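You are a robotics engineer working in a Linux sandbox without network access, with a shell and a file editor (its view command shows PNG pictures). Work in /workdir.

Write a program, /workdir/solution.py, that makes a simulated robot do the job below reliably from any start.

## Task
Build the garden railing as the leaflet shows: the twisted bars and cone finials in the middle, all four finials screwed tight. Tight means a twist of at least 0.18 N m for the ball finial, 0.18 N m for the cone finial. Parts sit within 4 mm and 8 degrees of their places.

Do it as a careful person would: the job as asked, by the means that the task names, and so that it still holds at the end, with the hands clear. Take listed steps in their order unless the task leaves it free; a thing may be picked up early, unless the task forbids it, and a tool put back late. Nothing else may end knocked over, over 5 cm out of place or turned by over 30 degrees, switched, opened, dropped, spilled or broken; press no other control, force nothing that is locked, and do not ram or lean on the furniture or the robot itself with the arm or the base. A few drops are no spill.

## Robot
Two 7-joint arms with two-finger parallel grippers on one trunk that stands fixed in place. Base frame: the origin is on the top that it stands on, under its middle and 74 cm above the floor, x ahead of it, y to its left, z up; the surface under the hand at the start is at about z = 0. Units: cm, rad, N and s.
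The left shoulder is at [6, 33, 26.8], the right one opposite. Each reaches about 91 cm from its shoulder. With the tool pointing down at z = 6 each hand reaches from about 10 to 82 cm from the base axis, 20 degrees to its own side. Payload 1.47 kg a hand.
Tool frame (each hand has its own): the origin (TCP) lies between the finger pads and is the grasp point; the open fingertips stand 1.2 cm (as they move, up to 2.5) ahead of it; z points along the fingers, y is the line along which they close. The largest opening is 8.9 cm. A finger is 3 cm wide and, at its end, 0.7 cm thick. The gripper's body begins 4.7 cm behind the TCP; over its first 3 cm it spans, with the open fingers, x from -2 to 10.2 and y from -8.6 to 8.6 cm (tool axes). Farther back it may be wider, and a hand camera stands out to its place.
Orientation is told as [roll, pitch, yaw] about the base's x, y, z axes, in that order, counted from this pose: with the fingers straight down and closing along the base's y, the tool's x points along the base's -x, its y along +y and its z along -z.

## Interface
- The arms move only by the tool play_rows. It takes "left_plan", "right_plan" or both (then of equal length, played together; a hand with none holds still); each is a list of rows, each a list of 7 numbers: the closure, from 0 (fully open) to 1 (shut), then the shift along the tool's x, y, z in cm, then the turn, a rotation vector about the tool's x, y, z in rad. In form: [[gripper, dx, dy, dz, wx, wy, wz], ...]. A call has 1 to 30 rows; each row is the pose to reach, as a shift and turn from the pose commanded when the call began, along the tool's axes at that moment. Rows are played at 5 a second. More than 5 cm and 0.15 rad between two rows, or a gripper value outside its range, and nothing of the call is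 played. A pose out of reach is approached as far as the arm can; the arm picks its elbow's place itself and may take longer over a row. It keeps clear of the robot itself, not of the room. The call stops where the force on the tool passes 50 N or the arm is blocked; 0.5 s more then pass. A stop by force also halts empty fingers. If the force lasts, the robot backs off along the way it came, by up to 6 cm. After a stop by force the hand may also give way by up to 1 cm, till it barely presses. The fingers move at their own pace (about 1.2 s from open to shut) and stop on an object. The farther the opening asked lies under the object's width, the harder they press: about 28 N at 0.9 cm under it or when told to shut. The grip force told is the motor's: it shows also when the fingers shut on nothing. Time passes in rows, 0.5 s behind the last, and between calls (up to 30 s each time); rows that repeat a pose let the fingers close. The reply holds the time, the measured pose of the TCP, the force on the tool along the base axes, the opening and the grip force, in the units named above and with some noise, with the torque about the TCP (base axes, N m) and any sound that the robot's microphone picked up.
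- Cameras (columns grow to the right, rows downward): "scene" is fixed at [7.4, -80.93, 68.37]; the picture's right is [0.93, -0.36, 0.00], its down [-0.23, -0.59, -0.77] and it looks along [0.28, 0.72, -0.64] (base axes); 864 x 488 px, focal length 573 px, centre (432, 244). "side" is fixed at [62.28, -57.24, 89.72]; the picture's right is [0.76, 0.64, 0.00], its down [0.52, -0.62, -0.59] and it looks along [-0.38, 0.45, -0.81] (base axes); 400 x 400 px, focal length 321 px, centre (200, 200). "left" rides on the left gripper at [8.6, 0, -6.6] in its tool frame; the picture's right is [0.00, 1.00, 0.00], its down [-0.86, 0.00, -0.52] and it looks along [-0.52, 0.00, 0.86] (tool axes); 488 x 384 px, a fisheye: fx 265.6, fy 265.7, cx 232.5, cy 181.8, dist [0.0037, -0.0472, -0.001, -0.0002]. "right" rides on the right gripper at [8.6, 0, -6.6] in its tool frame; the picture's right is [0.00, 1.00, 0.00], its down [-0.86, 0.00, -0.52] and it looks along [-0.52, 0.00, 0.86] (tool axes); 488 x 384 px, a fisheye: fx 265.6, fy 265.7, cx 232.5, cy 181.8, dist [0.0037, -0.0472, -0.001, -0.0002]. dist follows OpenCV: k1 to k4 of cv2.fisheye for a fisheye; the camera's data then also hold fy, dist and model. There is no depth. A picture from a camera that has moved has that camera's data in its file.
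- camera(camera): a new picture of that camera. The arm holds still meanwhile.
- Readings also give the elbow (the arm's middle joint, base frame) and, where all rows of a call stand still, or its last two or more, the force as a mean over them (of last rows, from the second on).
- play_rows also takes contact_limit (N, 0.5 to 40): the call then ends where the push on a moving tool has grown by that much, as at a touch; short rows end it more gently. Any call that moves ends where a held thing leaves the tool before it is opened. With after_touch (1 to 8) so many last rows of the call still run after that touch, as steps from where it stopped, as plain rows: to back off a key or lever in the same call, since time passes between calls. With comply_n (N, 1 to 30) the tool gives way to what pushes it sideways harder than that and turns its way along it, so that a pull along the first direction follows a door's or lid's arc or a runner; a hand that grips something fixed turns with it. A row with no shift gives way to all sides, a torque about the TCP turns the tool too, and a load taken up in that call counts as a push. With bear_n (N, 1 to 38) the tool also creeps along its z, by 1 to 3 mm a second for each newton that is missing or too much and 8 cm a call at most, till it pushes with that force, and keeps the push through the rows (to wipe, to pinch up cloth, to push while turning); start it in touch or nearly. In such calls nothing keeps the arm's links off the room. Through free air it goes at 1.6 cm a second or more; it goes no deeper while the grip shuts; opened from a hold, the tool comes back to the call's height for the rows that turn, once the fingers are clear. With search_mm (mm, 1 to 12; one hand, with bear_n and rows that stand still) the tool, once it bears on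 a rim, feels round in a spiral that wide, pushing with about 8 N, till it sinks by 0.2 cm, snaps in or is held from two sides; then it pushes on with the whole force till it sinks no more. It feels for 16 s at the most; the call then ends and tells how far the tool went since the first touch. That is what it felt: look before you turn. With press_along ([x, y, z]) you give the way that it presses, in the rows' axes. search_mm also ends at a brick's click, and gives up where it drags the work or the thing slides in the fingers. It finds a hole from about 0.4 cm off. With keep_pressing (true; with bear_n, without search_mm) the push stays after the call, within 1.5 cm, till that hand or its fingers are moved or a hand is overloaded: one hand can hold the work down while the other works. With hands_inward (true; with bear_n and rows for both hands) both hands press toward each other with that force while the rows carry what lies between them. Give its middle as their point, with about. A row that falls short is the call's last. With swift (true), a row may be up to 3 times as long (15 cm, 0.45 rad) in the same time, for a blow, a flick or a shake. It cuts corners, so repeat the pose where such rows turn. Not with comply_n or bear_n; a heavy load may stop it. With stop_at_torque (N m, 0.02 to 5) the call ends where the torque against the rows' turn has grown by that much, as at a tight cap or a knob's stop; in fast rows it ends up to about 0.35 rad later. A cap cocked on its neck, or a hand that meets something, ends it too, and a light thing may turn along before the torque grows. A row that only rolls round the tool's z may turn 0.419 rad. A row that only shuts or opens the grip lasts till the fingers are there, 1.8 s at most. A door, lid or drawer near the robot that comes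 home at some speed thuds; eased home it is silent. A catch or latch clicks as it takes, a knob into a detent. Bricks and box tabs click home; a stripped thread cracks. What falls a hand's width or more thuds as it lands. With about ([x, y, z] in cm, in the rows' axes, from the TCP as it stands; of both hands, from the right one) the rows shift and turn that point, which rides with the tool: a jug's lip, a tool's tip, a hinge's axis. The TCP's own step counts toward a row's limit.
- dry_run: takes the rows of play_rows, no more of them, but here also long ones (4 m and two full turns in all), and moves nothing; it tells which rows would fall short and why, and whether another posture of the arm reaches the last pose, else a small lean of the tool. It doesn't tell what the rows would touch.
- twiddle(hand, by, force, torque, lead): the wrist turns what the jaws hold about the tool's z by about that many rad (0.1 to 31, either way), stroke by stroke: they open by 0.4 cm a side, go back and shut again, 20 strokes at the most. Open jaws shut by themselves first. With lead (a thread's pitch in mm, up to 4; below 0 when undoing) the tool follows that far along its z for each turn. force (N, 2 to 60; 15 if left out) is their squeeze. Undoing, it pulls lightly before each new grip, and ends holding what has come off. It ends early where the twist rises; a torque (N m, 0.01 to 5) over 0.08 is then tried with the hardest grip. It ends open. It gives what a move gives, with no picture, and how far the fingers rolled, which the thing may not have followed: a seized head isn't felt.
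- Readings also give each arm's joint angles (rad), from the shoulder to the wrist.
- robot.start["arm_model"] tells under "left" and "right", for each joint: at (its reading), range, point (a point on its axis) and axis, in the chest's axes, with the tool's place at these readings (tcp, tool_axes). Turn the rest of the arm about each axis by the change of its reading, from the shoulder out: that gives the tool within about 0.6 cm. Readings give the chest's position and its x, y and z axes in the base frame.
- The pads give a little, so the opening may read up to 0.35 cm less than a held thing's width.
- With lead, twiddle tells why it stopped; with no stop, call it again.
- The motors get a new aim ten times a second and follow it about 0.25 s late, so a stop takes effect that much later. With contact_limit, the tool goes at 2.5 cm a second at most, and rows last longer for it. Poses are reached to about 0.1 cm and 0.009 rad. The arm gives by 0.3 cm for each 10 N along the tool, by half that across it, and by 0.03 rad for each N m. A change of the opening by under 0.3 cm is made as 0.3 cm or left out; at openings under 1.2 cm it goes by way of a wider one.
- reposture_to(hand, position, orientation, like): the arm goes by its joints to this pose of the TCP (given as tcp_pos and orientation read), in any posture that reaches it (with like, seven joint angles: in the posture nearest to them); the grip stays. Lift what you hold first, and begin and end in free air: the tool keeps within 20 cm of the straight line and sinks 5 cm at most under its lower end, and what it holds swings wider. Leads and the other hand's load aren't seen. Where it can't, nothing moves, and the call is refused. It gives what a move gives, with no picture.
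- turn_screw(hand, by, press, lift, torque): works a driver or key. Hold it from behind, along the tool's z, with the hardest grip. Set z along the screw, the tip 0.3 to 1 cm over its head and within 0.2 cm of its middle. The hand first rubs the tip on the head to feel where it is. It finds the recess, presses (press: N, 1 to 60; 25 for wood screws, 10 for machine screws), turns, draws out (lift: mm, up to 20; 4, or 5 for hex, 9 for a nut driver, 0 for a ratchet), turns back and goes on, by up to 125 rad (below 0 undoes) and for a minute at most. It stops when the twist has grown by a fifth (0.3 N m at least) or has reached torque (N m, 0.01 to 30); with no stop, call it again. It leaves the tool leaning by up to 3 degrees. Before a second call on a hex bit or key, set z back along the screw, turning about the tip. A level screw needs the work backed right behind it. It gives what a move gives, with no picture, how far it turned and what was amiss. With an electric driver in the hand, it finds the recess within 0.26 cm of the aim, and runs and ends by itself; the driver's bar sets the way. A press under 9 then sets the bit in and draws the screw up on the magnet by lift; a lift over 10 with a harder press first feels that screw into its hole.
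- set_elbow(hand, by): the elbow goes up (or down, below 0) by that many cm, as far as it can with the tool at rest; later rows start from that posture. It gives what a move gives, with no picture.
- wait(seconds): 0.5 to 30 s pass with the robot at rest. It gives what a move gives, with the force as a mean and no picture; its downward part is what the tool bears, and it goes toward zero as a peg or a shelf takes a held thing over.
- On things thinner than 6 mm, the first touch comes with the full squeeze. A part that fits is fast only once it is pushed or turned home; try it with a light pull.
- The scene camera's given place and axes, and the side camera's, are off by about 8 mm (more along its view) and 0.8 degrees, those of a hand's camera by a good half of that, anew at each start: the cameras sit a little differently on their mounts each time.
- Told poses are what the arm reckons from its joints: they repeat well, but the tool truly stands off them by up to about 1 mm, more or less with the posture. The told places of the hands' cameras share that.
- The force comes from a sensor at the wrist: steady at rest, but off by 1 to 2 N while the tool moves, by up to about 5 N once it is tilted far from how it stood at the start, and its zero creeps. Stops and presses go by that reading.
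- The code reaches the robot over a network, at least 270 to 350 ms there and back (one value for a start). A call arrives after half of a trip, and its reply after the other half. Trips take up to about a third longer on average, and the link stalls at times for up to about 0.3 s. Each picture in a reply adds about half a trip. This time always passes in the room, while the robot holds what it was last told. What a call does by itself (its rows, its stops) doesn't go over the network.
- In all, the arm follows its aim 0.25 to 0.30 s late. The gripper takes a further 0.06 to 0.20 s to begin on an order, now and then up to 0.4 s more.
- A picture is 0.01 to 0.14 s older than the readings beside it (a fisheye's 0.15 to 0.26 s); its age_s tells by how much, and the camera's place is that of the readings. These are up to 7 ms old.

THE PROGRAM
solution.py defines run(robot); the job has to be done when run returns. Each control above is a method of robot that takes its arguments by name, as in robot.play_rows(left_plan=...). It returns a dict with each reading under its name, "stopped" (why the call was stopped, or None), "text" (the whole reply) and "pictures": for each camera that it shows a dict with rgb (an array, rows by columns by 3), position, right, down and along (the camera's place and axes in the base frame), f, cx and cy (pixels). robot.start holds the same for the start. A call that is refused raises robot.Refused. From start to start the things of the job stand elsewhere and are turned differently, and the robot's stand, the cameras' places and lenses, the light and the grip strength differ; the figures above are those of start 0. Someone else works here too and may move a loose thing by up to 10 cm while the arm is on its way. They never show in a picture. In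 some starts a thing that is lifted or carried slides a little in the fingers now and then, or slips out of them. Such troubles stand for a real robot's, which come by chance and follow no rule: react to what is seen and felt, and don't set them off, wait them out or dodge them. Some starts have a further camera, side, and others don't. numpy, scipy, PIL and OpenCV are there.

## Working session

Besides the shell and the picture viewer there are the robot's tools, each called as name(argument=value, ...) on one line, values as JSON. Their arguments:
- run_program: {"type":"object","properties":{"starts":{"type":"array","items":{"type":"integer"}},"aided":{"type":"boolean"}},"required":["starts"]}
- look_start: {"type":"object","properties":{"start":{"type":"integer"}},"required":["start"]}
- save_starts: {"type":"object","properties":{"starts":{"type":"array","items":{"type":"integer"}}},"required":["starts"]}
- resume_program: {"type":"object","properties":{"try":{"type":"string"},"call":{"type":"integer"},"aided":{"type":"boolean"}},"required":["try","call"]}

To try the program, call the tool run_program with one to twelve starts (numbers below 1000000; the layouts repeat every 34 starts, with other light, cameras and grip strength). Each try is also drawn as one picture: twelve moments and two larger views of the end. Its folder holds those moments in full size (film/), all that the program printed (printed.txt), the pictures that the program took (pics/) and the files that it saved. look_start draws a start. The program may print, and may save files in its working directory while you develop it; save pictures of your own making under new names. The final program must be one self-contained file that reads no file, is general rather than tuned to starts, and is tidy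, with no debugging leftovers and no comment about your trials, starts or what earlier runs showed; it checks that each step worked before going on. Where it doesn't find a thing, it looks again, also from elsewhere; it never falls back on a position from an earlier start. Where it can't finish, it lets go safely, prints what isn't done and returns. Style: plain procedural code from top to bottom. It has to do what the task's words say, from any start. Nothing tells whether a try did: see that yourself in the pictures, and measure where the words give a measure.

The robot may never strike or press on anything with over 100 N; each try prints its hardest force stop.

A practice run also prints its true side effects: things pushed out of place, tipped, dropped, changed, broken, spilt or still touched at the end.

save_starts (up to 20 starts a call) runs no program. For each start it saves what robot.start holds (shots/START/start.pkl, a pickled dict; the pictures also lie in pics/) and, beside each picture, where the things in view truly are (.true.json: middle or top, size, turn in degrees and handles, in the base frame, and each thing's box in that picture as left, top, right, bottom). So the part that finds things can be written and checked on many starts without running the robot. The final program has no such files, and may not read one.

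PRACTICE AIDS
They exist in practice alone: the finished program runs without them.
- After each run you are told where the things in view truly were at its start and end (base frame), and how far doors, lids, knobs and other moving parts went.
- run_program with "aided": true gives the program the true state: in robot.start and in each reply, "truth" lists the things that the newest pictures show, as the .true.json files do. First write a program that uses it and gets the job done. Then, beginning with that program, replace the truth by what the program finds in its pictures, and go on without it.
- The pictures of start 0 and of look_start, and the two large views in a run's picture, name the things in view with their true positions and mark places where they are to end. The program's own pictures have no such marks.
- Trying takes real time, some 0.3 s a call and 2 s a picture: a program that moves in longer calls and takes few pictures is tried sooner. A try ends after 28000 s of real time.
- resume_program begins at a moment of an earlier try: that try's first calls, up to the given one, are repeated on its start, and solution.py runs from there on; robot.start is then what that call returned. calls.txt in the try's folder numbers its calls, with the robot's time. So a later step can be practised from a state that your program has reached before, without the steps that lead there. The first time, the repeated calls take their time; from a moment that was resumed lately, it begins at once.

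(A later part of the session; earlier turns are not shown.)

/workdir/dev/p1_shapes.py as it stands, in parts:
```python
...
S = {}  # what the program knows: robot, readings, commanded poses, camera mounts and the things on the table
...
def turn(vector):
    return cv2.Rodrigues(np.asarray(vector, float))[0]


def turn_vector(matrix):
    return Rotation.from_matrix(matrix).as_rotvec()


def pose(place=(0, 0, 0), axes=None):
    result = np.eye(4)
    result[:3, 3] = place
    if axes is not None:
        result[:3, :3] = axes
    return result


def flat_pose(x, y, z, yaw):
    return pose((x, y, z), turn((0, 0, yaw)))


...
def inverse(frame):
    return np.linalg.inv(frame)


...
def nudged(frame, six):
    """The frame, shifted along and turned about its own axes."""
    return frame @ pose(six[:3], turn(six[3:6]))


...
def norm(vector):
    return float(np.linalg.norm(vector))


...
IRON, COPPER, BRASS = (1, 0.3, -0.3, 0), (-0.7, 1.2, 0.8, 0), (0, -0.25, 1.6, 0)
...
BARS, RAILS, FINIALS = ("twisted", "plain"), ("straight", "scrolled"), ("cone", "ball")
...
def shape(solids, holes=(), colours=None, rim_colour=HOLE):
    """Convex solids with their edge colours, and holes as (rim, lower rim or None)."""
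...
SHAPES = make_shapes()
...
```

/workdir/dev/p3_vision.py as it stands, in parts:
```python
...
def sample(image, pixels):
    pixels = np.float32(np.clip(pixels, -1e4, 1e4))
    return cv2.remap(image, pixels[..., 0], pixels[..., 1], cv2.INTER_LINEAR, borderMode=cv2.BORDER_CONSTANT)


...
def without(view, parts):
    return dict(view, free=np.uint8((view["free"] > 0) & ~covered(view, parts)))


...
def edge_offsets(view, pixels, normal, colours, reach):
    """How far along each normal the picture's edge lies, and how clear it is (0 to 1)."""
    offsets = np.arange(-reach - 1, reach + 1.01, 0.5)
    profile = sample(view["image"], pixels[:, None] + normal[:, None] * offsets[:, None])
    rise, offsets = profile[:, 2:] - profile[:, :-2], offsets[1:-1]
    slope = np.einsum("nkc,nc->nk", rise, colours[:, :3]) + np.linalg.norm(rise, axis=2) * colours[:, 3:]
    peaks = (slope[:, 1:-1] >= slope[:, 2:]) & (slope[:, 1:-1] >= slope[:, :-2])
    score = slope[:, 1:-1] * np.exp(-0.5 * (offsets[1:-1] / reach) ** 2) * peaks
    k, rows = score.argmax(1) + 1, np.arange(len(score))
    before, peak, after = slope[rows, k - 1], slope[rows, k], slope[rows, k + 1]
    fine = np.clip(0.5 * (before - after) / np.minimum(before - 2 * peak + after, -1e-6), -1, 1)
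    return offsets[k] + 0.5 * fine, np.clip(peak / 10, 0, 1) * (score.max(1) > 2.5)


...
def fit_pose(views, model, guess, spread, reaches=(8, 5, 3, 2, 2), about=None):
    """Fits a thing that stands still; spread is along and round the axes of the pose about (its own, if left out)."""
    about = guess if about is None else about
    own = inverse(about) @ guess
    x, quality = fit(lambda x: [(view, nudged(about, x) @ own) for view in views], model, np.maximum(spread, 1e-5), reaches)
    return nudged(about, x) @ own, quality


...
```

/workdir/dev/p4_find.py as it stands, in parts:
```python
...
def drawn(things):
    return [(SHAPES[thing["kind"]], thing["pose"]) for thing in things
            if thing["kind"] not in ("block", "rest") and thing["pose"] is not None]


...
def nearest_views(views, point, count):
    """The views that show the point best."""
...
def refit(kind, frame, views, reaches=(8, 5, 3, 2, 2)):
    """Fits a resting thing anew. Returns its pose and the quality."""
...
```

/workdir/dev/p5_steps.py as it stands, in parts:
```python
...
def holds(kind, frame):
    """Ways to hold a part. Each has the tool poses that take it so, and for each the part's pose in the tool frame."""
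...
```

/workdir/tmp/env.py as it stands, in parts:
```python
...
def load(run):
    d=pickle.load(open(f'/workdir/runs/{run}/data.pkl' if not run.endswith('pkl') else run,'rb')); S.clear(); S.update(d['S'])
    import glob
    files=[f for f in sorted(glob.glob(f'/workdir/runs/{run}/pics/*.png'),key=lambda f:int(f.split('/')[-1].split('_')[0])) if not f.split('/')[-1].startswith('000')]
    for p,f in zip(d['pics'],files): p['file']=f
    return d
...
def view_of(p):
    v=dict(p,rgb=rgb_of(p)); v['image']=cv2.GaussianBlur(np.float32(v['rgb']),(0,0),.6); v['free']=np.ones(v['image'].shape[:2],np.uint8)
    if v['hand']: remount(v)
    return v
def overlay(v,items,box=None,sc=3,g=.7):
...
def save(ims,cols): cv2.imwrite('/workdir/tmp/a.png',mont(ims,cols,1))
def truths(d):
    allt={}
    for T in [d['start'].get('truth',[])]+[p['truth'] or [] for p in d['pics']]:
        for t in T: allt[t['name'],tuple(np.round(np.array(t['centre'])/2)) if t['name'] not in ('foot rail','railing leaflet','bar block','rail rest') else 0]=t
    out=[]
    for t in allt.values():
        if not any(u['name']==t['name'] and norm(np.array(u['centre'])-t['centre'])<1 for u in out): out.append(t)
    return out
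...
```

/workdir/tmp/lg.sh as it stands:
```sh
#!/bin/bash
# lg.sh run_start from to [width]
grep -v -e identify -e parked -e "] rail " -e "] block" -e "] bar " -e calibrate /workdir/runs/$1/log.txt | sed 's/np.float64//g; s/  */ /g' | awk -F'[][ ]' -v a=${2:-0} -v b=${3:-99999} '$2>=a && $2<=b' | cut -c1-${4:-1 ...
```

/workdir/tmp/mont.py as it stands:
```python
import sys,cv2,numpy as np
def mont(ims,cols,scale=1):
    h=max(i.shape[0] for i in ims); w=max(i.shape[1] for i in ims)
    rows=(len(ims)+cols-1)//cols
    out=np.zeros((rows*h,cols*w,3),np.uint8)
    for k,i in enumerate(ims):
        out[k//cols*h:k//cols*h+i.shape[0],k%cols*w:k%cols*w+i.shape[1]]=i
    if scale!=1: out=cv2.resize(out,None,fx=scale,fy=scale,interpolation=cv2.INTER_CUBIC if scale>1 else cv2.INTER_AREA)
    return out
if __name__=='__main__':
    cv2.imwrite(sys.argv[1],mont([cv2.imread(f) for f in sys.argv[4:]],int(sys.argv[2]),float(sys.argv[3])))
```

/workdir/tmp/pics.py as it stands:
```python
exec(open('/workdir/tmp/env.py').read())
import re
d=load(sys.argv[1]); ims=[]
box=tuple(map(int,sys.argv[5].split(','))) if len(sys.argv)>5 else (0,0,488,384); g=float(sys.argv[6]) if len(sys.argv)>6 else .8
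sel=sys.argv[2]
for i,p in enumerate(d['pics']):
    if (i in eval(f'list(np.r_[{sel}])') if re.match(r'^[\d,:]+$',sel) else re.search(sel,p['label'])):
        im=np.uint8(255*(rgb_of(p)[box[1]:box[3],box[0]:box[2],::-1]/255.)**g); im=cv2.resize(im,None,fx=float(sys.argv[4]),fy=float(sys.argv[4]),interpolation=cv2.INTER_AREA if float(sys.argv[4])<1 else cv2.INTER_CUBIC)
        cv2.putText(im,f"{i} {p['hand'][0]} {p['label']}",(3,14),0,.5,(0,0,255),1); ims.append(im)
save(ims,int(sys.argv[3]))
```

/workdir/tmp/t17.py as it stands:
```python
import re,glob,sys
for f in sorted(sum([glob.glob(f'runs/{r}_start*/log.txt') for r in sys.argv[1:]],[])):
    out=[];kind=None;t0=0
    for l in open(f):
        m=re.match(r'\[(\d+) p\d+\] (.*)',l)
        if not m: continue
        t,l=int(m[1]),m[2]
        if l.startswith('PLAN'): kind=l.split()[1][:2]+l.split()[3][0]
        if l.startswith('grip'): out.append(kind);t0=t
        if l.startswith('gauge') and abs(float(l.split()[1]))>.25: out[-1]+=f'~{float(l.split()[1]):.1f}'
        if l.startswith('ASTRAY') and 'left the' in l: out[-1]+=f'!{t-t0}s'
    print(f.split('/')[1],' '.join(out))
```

```bash
cd /workdir; python3 tmp/t17.py 013 014 015 016; for r in runs/01[3-6]_start*; do echo -n "$r: "; grep -E "^\[[0-9]+ p[0-9]+\] (PLAN (tw|pl)|in -?[0-9]|hop)" $r/log.txt | awk '{ if ($3=="PLAN") {printf " | %s ", substr($4,1,2)} else if ($3=="in") {printf "%s ", $4} else {printf "."} }' | cut -c1-220; echo; done
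```

```text
013_start136 
013_start137 twl~2.4 twr!6s
013_start138 twl
013_start139 twl
013_start140 twl twr~1.8
013_start141 twl~2.2 twl~1.9 twl~1.9
013_start142 twl twr~2.0
013_start144 twl~2.4 twr~2.0~1.5
013_start145 twl twl~4.9 twl~1.9~4.0
013_start153 twr
013_start157 twl twr~1.9
013_start158 twl twl~2.0~3.7 twl~1.9
014_start136 twl twl pll pll stl knl knl knr knr knr knl scr col col col col bal bal~1.4 bar bal bal~1.4 bar
014_start137 twl twl pll~2.6 pll str knr knl knr knl knr knr
014_start139 twl twl
014_start140 twl twl pll pll str knr knr knr knr scr cor!2s col col col col
014_start141 twl twl pll pll str knr knl knr
014_start144 twl twr!2s twl twr
014_start153 twr twr plr plr
014_start158 twl twl plr plr
015_start0 
016_start170 twl twl pll pll stl knl knl knl knr scr scr!7s
016_start175 twr~4.2 twl pll pll stl knl knl!6s knr!7s knr!5s knr knr knr!4s
016_start176 twl twl pll pll str knr knr knr knr scr!9s
016_start180 twl twl pll pll stl knl knr!4s knr
016_start187 twr twr!5s
016_start192 twr twr plr plr plr str knr knr knr knr scr cor cor cor bar bar
016_start195 twl twl pll pll pll
016_start201 twl twl pll pll stl knr knr knr knl scl col col col col col bal!2s bal bal!3s bal bal bal bal bal
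runs/013_start136: 
runs/013_start137:  | tw -0.77  | tw  | tw  | tw  | tw 

runs/013_start138:  | tw -0.76 

runs/013_start139:  | tw -0.78  | tw  | tw  | tw  | tw  | tw  | tw  | tw  | tw  | tw  | tw  | tw 

runs/013_start140:  | tw -0.87  | tw 3.61 3.30 2.74 1.84 1.11 

runs/013_start141:  | tw -0.87  | tw  | tw 0.90 0.05  | tw  | tw 2.71 2.34 1.66 2.33 2.58 

runs/013_start142:  | tw -0.82  | tw 3.75 3.65 3.91 

runs/013_start144:  | tw -0.18  | tw 2.90 3.46 4.32 

runs/013_start145:  | tw -0.82  | tw -0.42  | tw 3.42 4.14 3.11 4.41 4.68 

runs/013_start153:  | tw -0.79 

runs/013_start157:  | tw -0.84  | tw 2.54 2.94 3.38 3.08 3.01 

runs/013_start158:  | tw -0.82  | tw 3.15 3.95 3.47 4.00 3.35  | tw 0.52 0.82 0.78 1.11 3.05 

runs/014_start136:  | tw -0.83  | tw -0.77  | pl -0.78  | pl -0.74 -0.86 -0.76 -0.79 -0.04 -0.75 -0.80 -0.01 0.01 -0.72 -0.66 

runs/014_start137:  | tw -0.81  | tw -0.25  | pl -0.73  | pl -0.81 -0.74 -0.78 -0.77 

runs/014_start139:  | tw -0.01  | tw -0.01 -0.08 -0.11 -0.18 -0.23 

runs/014_start140:  | tw -0.77  | tw -0.18  | pl -0.78  | pl -0.80 -0.78 -0.83 -0.77 -0.82 -0.79 -0.73 

runs/014_start141:  | tw -0.76  | tw -0.78  | pl -0.82  | pl -0.78 -0.78 -0.73 -0.77 -0.49 

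runs/014_start144:  | tw -0.03 -0.05 -0.12 -0.11 -0.09  | tw  | tw -0.79  | tw  | tw  | tw  | tw  | tw  | tw  | tw  | tw  | tw  | tw 0.13 0.12 0.12 0.11 0.13 

runs/014_start153:  | tw -0.76  | tw -0.88  | pl -0.01 -0.08  | pl -0.82 

runs/014_start158:  | tw -0.84  | tw -0.88  | pl -0.01 -0.08 -0.11 -0.18 -0.19  | pl -0.83 

runs/015_start0: 
runs/016_start170:  | tw -0.79  | tw -0.08 . | pl -0.04 . | pl -0.79 -0.77 -0.77 -0.83 -0.79 -0.75 1.17 

runs/016_start175:  | tw -0.16 ..............4.20 0.01 ..............-0.14 .......... | tw -0.84  | pl -0.83  | pl -0.80 -0.77 -0.80 -0.80 

runs/016_start176:  | tw -0.87  | tw -0.02 . | pl -0.83  | pl -0.80 -0.82 -0.80 -0.79 -0.84 -0.84 

runs/016_start180:  | tw -0.04 . | tw -0.79  | pl -0.02 ..............0.03 ..............0.06 .. | pl -0.04 ..............-0.06 ..............0.00 ..............-0.04 ..............-0.01 .-0.80 -0.83 0.34 0.07 

runs/016_start187:  | tw -0.06 . | tw 

runs/016_start192:  | tw -0.78  | tw -0.83  | pl -0.01 ..............-0.02 ..............0.01 ..............0.01 ..............0.00 ..............-0.04 .............. | pl -0.01 ..............-0.01 ....... | pl -0.73 -0.80 -0.75 0.02 -0.78

runs/016_start195:  | tw -0.78  | tw -0.12 ..............0.07 ..............0.01 ..............0.02 .. | pl -0.78  | pl -0.04 ..............-0.03 ..............-0.05 ..............-0.09 ..............-0.05 ..............-0.08 ....... | pl 

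runs/016_start201:  | tw -0.22 . | tw -0.80  | pl -0.87  | pl -0.82 -0.88 -0.81 -0.83 -0.76 0.03 0.01 -0.77 -0.17 -0.18 0.67 0.60 -0.03 -0.04 
```

```bash
cd /workdir; cat tmp/t16.py; tmp/lg.sh 016_start192 261 790 200 | grep -v hop | grep -v MOVE; python3 tmp/pics.py 016_start192 32,33,34,35,36,37,42,43 4 2.2 150,60,330,330 0.7
```

```text
exec(open('/workdir/tmp/env.py').read())
d=load('016_start170'); ims=[]
true=flat_pose(50.2,-27.6,0,np.radians(77))
for i in (71,72,74,76):
    p=d['pics'][i]; S['mount'][p['hand']]=p['mount']; v=view_of(p)
    ims.append(overlay(v,[(SHAPES['scrolled'],true)],sc=1.3,g=.5) if False else overlay(v,[(SHAPES['scrolled'],true)],(100,0,400,384),2,.5))
save(ims,2)
[261 p31] railing [0.055 0.098] 0.82
[261 p31] check twisted [((-0.11), 0.68), ((0.19), 0.58), ((1.41), 0.44), ((1.88), 0.42), ((2.74), 0.26), ((3.28), 0.16)]
[261 p31] TRUE twisted bar [25.9, -14.3, 10.7] [1.2, 20.2] -5.0 0
[261 p31] PLAN plain -12.0 right 6.4 0 False [40.264 10.632 0.8 ]
[268 p32] refit plain [-0.046 -0.167 -0. ] 0.0 0.88 1
[271 p32] TRUE plain bar [40.4, 10.5, 10.3] [0.8, 19.8] -79.0 0
[277 p32] grip [40.27, 10.53, 16.94] [-0.005, 0.003, 0.19] F [-0.1, 0.5, 0.5] gap 0.8
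[293 p34] held plain [ 0.041 0.022 -0. -0.002 -0.055 0. ] 0.9
[293 p34] held plain [ 0.041 0.022 -0. -0.002 -0.055 0. ] 0.9
[293 p34] railing [ 0.029 -0.164] 0.78
[302 p34] over [ 0.016 -0.012]
[304 p34] gauge 0.02 [ 0.1 0.6 -1.9]
[312 p36] held plain [-0.022 -0.015 -0. -0.002 -0.012 0. ] 0.89
[312 p36] held plain [-0.022 -0.015 -0. -0.002 -0.012 0. ] 0.89
[312 p36] railing [0.001 0.003] 0.77
[321 p36] over [0.072 0.026]
[321 p36] TRUE plain bar [24.8, -30.3, 14.5] [4.9, 24.0] 85.0 3
[323 p36] in -0.01 [24.6, -30.16, 20.75] [0.007, 0.063, 3.056] F [0.0, 0.2, -0.8] gap 0.8
[406 p38] held plain [-0.074 0.023 -0. 0.002 -0.018 0. ] 0.9
[406 p38] held plain [-0.074 0.023 -0. 0.002 -0.018 0. ] 0.9
[406 p38] railing [-0.011 0.002] 0.78
[415 p38] over [-0.035 0.006]
[415 p38] TRUE plain bar [24.8, -30.3, 14.4] [4.9, 23.9] 85.0 4
[417 p38] in -0.02 [24.49, -30.25, 20.74] [-0.002, 0.089, 3.061] F [-0.1, 0.2, -1.6] gap 0.8
[502 p40] held plain [-0.103 0.006 -0. -0.002 -0.025 0. ] 0.93
[502 p40] held plain [-0.103 0.006 -0. -0.002 -0.025 0. ] 0.93
[502 p40] railing [0.003 0.006] 0.76
[510 p40] over [0.011 0.001]
[510 p40] TRUE plain bar [24.7, -30.3, 14.4] [4.9, 24.0] 89.0 4
[512 p40] in 0.01 [24.39, -30.09, 20.77] [0.007, 0.11, 3.131] F [0.1, 0.6, -1.5] gap 0.8
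[596 p42] held plain [-0.052 -0.006 -0. 0.001 0.001 0. ] 0.9
[596 p42] held plain [-0.052 -0.006 -0. 0.001 0.001 0. ] 0.9
[596 p42] railing [ 0.002 -0.021] 0.81
[604 p42] over [ 0.002 -0.083]
[604 p42] TRUE plain bar [24.6, -30.2, 14.4] [4.9, 24.0] 82.0 2
[607 p42] in 0.01 [24.41, -30.07, 20.77] [0.003, 0.107, 2.995] F [0.0, 0.1, -1.7] gap 0.8
[690 p44] held plain [-0.038 -0.016 -0. 0. -0.032 0. ] 0.91
[690 p44] held plain [-0.038 -0.016 -0. 0. -0.032 0. ] 0.91
[690 p44] railing [0. 0.004] 0.79
[699 p44] over [-0.009 0.001]
[699 p44] TRUE plain bar [24.7, -30.3, 14.4] [4.9, 24.0] 85.0 4
[701 p44] in 0.00 [24.29, -30.15, 20.75] [0.003, 0.145, 3.055] F [-0.2, -0.1, -2.1] gap 0.8
[780 p44] ASTRAY the plain bar does not go in
```

View /workdir/tmp/a.png

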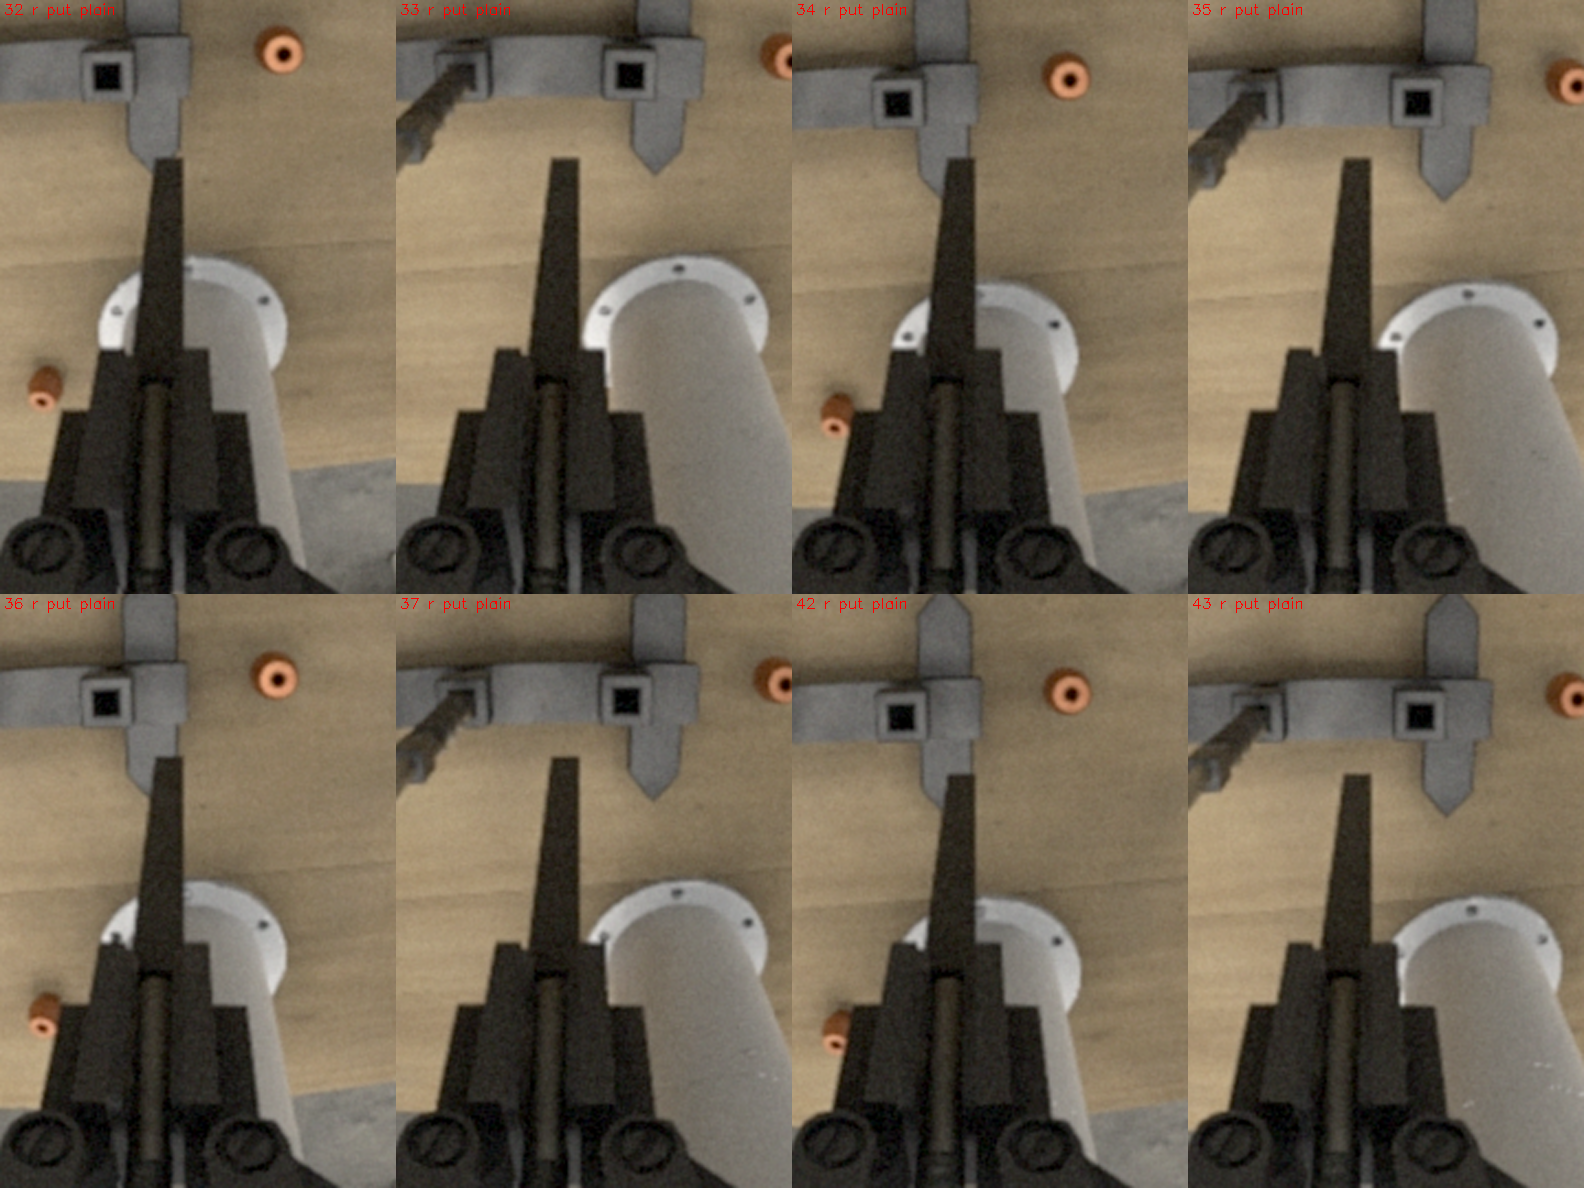

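```bash
cd /workdir; cat dev/parts.txt; ls runs | tr '\n' ' '; cat > tmp/b1.py <<'E'
exec(open('/workdir/tmp/env.py').read())
import glob
ims=[]
for run in ['016_start170','016_start176','016_start192','016_start201','014_start136','014_start140']:
    d=load(run)
    for i,p in enumerate(d['pics']):
        if p['label']=='take scrolled':
            S['mount'][p['hand']]=p['mount']; v=view_of(p); ims.append(overlay(v,[],(120,0,370,384),1.5,.8)); break
    print(run,[ (t['name'],t['centre'],t['foot_top_z'],t['yaw'],t['tilt']) for t in d['start']['truth'] if 'rail' in t['name']])
print(d['start']['truth'][0])
save(ims,6)
E
python3 tmp/b1.py
```

```text
p1_shapes.py p2_motion.py p3_vision.py hooks.py p4_find.py p5_steps.py
003_start0 004_start0 004_start17 004_start2 004_start6 005_start0 006_start0 007_start0 008_start0 009_start0 010_start0 010_start31 010_start32 011_start102 011_start119 011_start123 012_start136 012_start137 012_start138 012_start139 012_start140 012_start141 012_start142 012_start144 012_start145 012_start153 012_start157 012_start158 013_start136 013_start137 013_start138 013_start139 013_start140 013_start141 013_start142 013_start144 013_start145 013_start153 013_start157 013_start158 014_start136 014_start137 014_start139 014_start140 014_start141 014_start144 014_start153 014_start158 015_start0 016_start170 016_start175 016_start176 016_start180 016_start187 016_start192 016_start195 016_start201 016_start170 [('foot rail', [28.2, 1.2, 2.3], [0.0, 4.6], -176.0, 0), ('straight rail', [38.4, -28.4, 1.6], [1.2, 2.0], -91.0, 0), ('scrolled rail', [50.2, -27.6, 1.6], [0.0, 3.2], 77.0, 0), ('rail rest', [41.6, -28.5, 0.6], [0.0, 1.2], -91.0, 0)]
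016_start176 [('foot rail', [28.5, -17.0, 2.3], [0.0, 4.6], -90.0, 0), ('straight rail', [39.5, -42.1, 1.6], [1.2, 2.0], -86.0, 0), ('scrolled rail', [48.3, -31.2, 2.0], [0.0, 4.0], 97.0, 40), ('rail rest', [42.6, -41.9, 0.6], [0.0, 1.2], -86.0, 0)]
016_start192 [('foot rail', [25.6, -18.3, 2.3], [0.0, 4.6], -95.0, 0), ('straight rail', [38.9, -42.1, 1.6], [1.2, 2.0], -92.0, 0), ('scrolled rail', [50.4, -30.8, 1.6], [0.0, 3.2], -89.0, 0), ('rail rest', [42.1, -42.2, 0.6], [0.0, 1.2], -92.0, 0)]
016_start201 [('foot rail', [24.9, 8.5, 2.3], [0.0, 4.6], 4.0, 0), ('straight rail', [26.8, -17.9, 1.6], [1.2, 2.0], -112.0, 0), ('scrolled rail', [32.8, -20.3, 2.8], [1.2, 4.4], -112.0, 0), ('railing leaflet', [59.7, 2.9, 13.3], [0.0, 26.5], -87.0, 0)]
014_start136 [('foot rail', [28.2, 1.2, 2.3], [0.0, 4.6], -176.0, 0), ('straight rail', [38.4, -28.4, 1.6], [1.2, 2.0], -91.0, 0), ('scrolled rail', [50.2, -27.6, 1.6], [0.0, 3.2], 77.0, 0), ('rail rest', [41.6, -28.5, 0.6], [0.0, 1.2], -91.0, 0)]
014_start140 [('foot rail', [23.5, -12.0, 2.3], [0.0, 4.6], -90.0, 0), ('straight rail', [36.8, -36.5, 1.6], [1.2, 2.0], -80.0, 0), ('scrolled rail', [43.1, -35.4, 2.8], [1.2, 4.4], -80.0, 0), ('railing leaflet', [60.4, -8.8, 13.3], [0.0, 26.5], -89.0, 0)]
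{'name': 'foot rail', 'centre': [23.5, -12.0, 2.3], 'size': [32.0, 13.6, 4.6], 'yaw': -90.0, 'tilt': 0, 'foot_top_z': [0.0, 4.6]}
```

View /workdir/tmp/a.png

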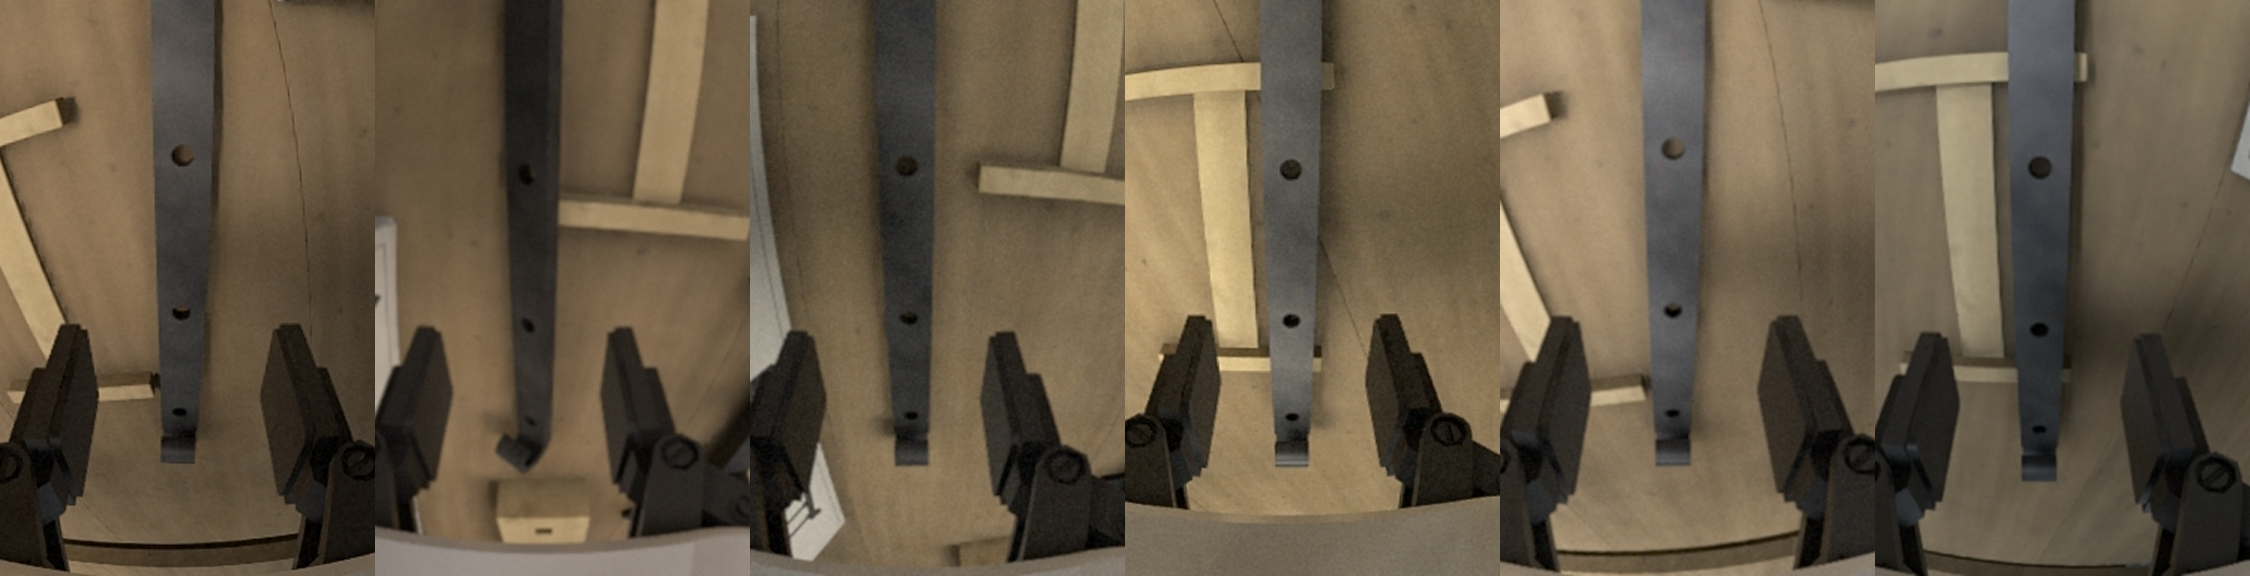

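```bash
cd /workdir; cat > tmp/b2.py <<'E'
exec(open('/workdir/tmp/env.py').read())
import glob
old=edge_offsets
def make(floor,span,scale):
  def edge(view, pixels, normal, colours, reach):
    offsets = np.arange(-reach - 2, reach + 2.01, 0.5)
    profile = sample(view["image"], pixels[:, None] + normal[:, None] * offsets[:, None])
    rise, offsets = profile[:, 4:-2] - profile[:, 2:-4], offsets[3:-3]
    slope = np.einsum("nkc,nc->nk", rise, colours[:, :3]) + np.linalg.norm(rise, axis=2) * colours[:, 3:]
    iron=(abs(colours-np.float32(IRON)).max(1)<1e-3)[:,None]
    warmth=(profile[...,0]-profile[...,2])/(profile[...,0]+profile[...,2]+12)
    gain=(warmth[:,3+span:warmth.shape[1]-3+span]-warmth[:,3-span:-3-span])/scale
    gate=np.clip(gain,0,1)
    slope=np.where(iron, floor*slope+ (1-floor)*gate*np.hypot(np.linalg.norm(rise,axis=2)*.6,0), slope)
    peaks = (slope[:, 1:-1] >= slope[:, 2:]) & (slope[:, 1:-1] >= slope[:, :-2])
    score = slope[:, 1:-1] * np.exp(-0.5 * (offsets[1:-1] / reach) ** 2) * peaks
    k, rows = score.argmax(1) + 1, np.arange(len(score))
    before, peak, after = slope[rows, k - 1], slope[rows, k], slope[rows, k + 1]
    fine = np.clip(0.5 * (before - after) / np.minimum(before - 2 * peak + after, -1e-6), -1, 1)
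    return offsets[k] + 0.5 * fine, np.clip(peak / 10, 0, 1) * (score.max(1) > 2.5)
  return edge
def lin(w):
  def edge(view,pixels,normal,colours,reach):
    iron=(abs(colours-np.float32(IRON)).max(1)<1e-3)[:,None]
    return old(view,pixels,normal,np.where(iron,np.float32(w),colours),reach)
  return edge
V={'old':old,'lin':lin((1.6,.15,-1.35,.15)),'lin2':lin((1.6,0,-1.6,.2)),'g.2':make(.2,3,.08),'g.2s2':make(.2,2,.06),'g.4':make(.4,3,.08)}
res={k:[] for k in V}; res2={k:[] for k in V}; res3={k:[] for k in V}
rng=np.random.default_rng(0)
for run in sorted(x.split('/')[-2] for x in glob.glob('/workdir/runs/01[46]_*/data.pkl')):
    d=load(run); T=truths(d)
    over=[]
    mounts=dict(d['S']['mount'])
    for p in d['pics'][:8]:
        if p['label']=='over': S['mount']=mounts; over.append(view_of(p))
    cal=[view_of(p) for p in d['pics'][8:22] if p['label']=='cal']
    t=[t for t in T if t['name']=='foot rail'][0]; true=flat_pose(*t['centre'][:2],0,np.radians(t['yaw']))
    for k,f in V.items():
        edge_offsets=f
        e=[]
        for v in cal[::2]:
            fr,q=fit_pose([v],SHAPES['foot'],true,(.5,.5,0,0,0,.03)); e.append(np.r_[fr[:2,3]-true[:2,3],q])
        e=np.array(e); res3[k].append(np.r_[e[:,:2].std(0),e[:,2].mean()])
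    for kind in RAILS:
        t=[t for t in T if t['name']==kind+' rail'][0]
        if t['tilt']: continue
        true=flat_pose(*t['centre'][:2],t['foot_top_z'][0],np.radians(t['yaw']))
        close=[view_of(p) for p in d['pics'] if p['label']=='take '+kind][:2]
        guess=nudged(true,rng.normal(size=6)*(.2,.2,.1,.03,0,.01))
        for k,f in V.items():
            edge_offsets=f
            fr,q=refit(kind,guess,nearest_views(over,true[:3,3],5),(4,3,2,2)); x=inverse(true)@fr; res[k].append(np.r_[x[:3,3],turn_vector(x[:3,:3]),q])
            for v in close:
                fr,q=refit(kind,guess,[v],(10,6,4,3,2,2)); x=inverse(true)@fr; res2[k].append(np.r_[x[:3,3],turn_vector(x[:3,:3]),q])
for name,R in (('over',res),('close',res2),('foot',res3)):
    print(name)
    for k,r in R.items():
        r=np.array(r); print(f'{k:6}',len(r),'mean',r.mean(0),'rms',np.sqrt((r**2).mean(0))[:-1],'max',abs(r).max(0)[:4], 'minq',r[:,-1].min().round(2))
E
time python3 tmp/b2.py
```

```text
over
old    29 mean [ 0.002 -0.001 -0.108  0.003 -0.    -0.001  0.747] rms [0.086 0.056 0.146 0.024 0.003 0.004] max [0.154 0.145 0.319 0.05 ] minq 0.63
lin    29 mean [ 0.     0.002 -0.098  0.002 -0.    -0.001  0.798] rms [0.086 0.054 0.136 0.027 0.002 0.004] max [0.158 0.142 0.314 0.059] minq 0.7
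lin2   29 mean [-0.01  -0.012 -0.058 -0.022  0.001 -0.     0.827] rms [0.081 0.061 0.114 0.063 0.003 0.004] max [0.148 0.157 0.306 0.22 ] minq 0.75
g.2    29 mean [-0.007 -0.023 -0.07  -0.023  0.    -0.     0.785] rms [0.089 0.07  0.117 0.051 0.003 0.004] max [0.203 0.195 0.266 0.182] minq 0.7
g.2s2  29 mean [-0.015 -0.033 -0.052 -0.042  0.    -0.     0.78 ] rms [0.087 0.079 0.106 0.075 0.004 0.004] max [0.166 0.209 0.272 0.223] minq 0.71
g.4    29 mean [ 0.001 -0.01  -0.091 -0.008 -0.    -0.001  0.78 ] rms [0.093 0.059 0.129 0.031 0.003 0.004] max [0.184 0.149 0.259 0.105] minq 0.7
close
old    30 mean [-0.048  0.017  0.196 -0.005  0.005  0.001  0.593] rms [0.354 0.138 0.419 0.054 0.02  0.008] max [1.157 0.413 1.534 0.254] minq 0.21
lin    30 mean [-0.059 -0.007  0.281 -0.01   0.005  0.     0.781] rms [0.389 0.1   0.52  0.05  0.019 0.003] max [1.217 0.242 1.604 0.212] minq 0.39
lin2   30 mean [ 0.012 -0.008  0.087 -0.011  0.002  0.001  0.876] rms [0.137 0.104 0.105 0.026 0.003 0.003] max [0.526 0.393 0.245 0.055] minq 0.26
g.2    30 mean [-0.011 -0.027  0.064 -0.008  0.001  0.001  0.85 ] rms [0.069 0.084 0.081 0.023 0.002 0.003] max [0.155 0.208 0.149 0.053] minq 0.72
g.2s2  30 mean [-0.011 -0.028  0.064 -0.01   0.001  0.001  0.848] rms [0.067 0.084 0.081 0.024 0.002 0.003] max [0.153 0.204 0.143 0.053] minq 0.71
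g.4    30 mean [-0.063  0.011  0.175 -0.005  0.006 -0.     0.72 ] rms [0.298 0.117 0.393 0.025 0.018 0.005] max [0.966 0.396 1.525 0.054] minq 0.23
foot
old    16 mean [0.056 0.044 0.827] rms [0.061 0.05 ] max [0.112 0.093 0.947] minq 0.19
lin    16 mean [0.057 0.041 0.819] rms [0.061 0.046] max [0.105 0.082 0.938] minq 0.18
lin2   16 mean [0.059 0.045 0.792] rms [0.063 0.052] max [0.101 0.115 0.913] minq 0.19
g.2    16 mean [0.057 0.049 0.737] rms [0.062 0.063] max [0.109 0.18  0.814] minq 0.14
g.2s2  16 mean [0.059 0.052 0.73 ] rms [0.063 0.07 ] max [0.102 0.218 0.811] minq 0.14
g.4    16 mean [0.056 0.045 0.761] rms [0.06  0.052] max [0.098 0.113 0.886] minq 0.14
real	0m27.069s
user	0m26.748s
sys	0m0.224s
```

```bash
cd /workdir; cat > tmp/b3.py <<'E'
exec(open('/workdir/tmp/env.py').read())
d=load('016_start192'); ims=[]
S['things']=[t for t in S['things'] if t['kind']=='foot' or t['kind']=='twisted']
held=holds('plain',np.eye(4))[0]['helds'][0]; print(held)
for i in (32,33):
    p=d['pics'][i]; S['mount'][p['hand']]=p['mount']; v=view_of(p)
    w=without(v,drawn(S['things']))
    ims.append(overlay(w,[(SHAPES['plain'],v['tool']@held)],(190,100,290,260),6,.6))
    ims.append(overlay(w,[(SHAPES['plain'],v['tool']@held@pose((0,0,16.1),turn((0,-.055,0)))@pose((0,0,-16.1)))],(190,100,290,260),6,.6))
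save(ims,4)
E
python3 tmp/b3.py; grep -h "grip" runs/01[3-6]*/log.txt | awk '$NF>0.9 && $NF<2' | cut -c1-120
```

```text
[[-1.     0.     0.     0.   ]
 [ 0.     1.     0.     0.   ]
 [ 0.     0.    -1.    16.179]
 [ 0.     0.     0.     1.   ]]
[134 p24] grip [37.06, 29.81, 16.98] [-0.004, 0.0, -1.339] F [-0.3, 0.2, 0.1] gap 0.8 head pan, tilt: [-0.148, 1.08]
[490 p65] grip [38.16, 24.81, 17.0] [0.0, 0.007, -1.335] F [-1.4, 0.3, -0.1] gap 0.8 head pan, tilt: [-0.148, 1.08]
[973 p110] grip [39.32, 20.13, 17.04] [-0.005, -0.003, -1.335] F [-0.6, 0.4, -0.6] gap 0.8 head pan, tilt: [-0.148, 1.08
[132 p23] grip [36.98, 29.72, 16.99] [-0.005, 0.009, -1.34] F [0.1, 0.0, 0.0] gap 0.8 head pan, tilt: [-0.148, 1.08]
[206 p29] grip [39.21, 20.15, 17.0] [0.005, -0.012, -1.34] F [-0.1, -0.1, 0.0] gap 0.8 head pan, tilt: [-0.148, 1.08]
[284 p35] grip [38.17, 24.9, 16.99] [-0.004, 0.009, -1.337] F [-0.1, 0.2, -0.3] gap 0.8 head pan, tilt: [-0.148, 1.08]
[360 p41] grip [40.44, 15.24, 17.04] [0.002, 0.0, -1.34] F [-0.8, 0.0, 0.1] gap 0.8 head pan, tilt: [-0.148, 1.08]
[436 p48] grip [43.78, -27.65, 3.1] [-0.021, -0.002, -1.377] F [0.8, -0.4, -0.3] gap 2.4 head pan, tilt: [-0.148, 1.08]
[495 p53] grip [43.35, -6.54, 2.79] [0.002, 0.0, -0.524] F [0.5, -0.3, -1.0] gap 2.65 head pan, tilt: [-0.148, 1.08]
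[554 p58] grip [16.99, -10.66, 2.76] [0.003, 0.0, 1.051] F [-1.3, 0.1, -0.1] gap 2.65 head pan, tilt: [-0.148, 1.08]
[613 p63] grip [17.51, -45.05, 2.79] [0.0, 0.951, -2.032] F [-3.2, 0.1, -1.6] gap 2.6 head pan, tilt: [-0.148, 1.08]
[438 p45] grip [46.36, 12.08, 4.53] [0.003, 0.796, -0.81] F [0.3, 0.0, -0.1] gap 1.44
[943 p54] grip [42.36, -0.32, 4.05] [-0.005, 0.544, -1.379] F [0.1, 0.0, -0.1] gap 1.22
```

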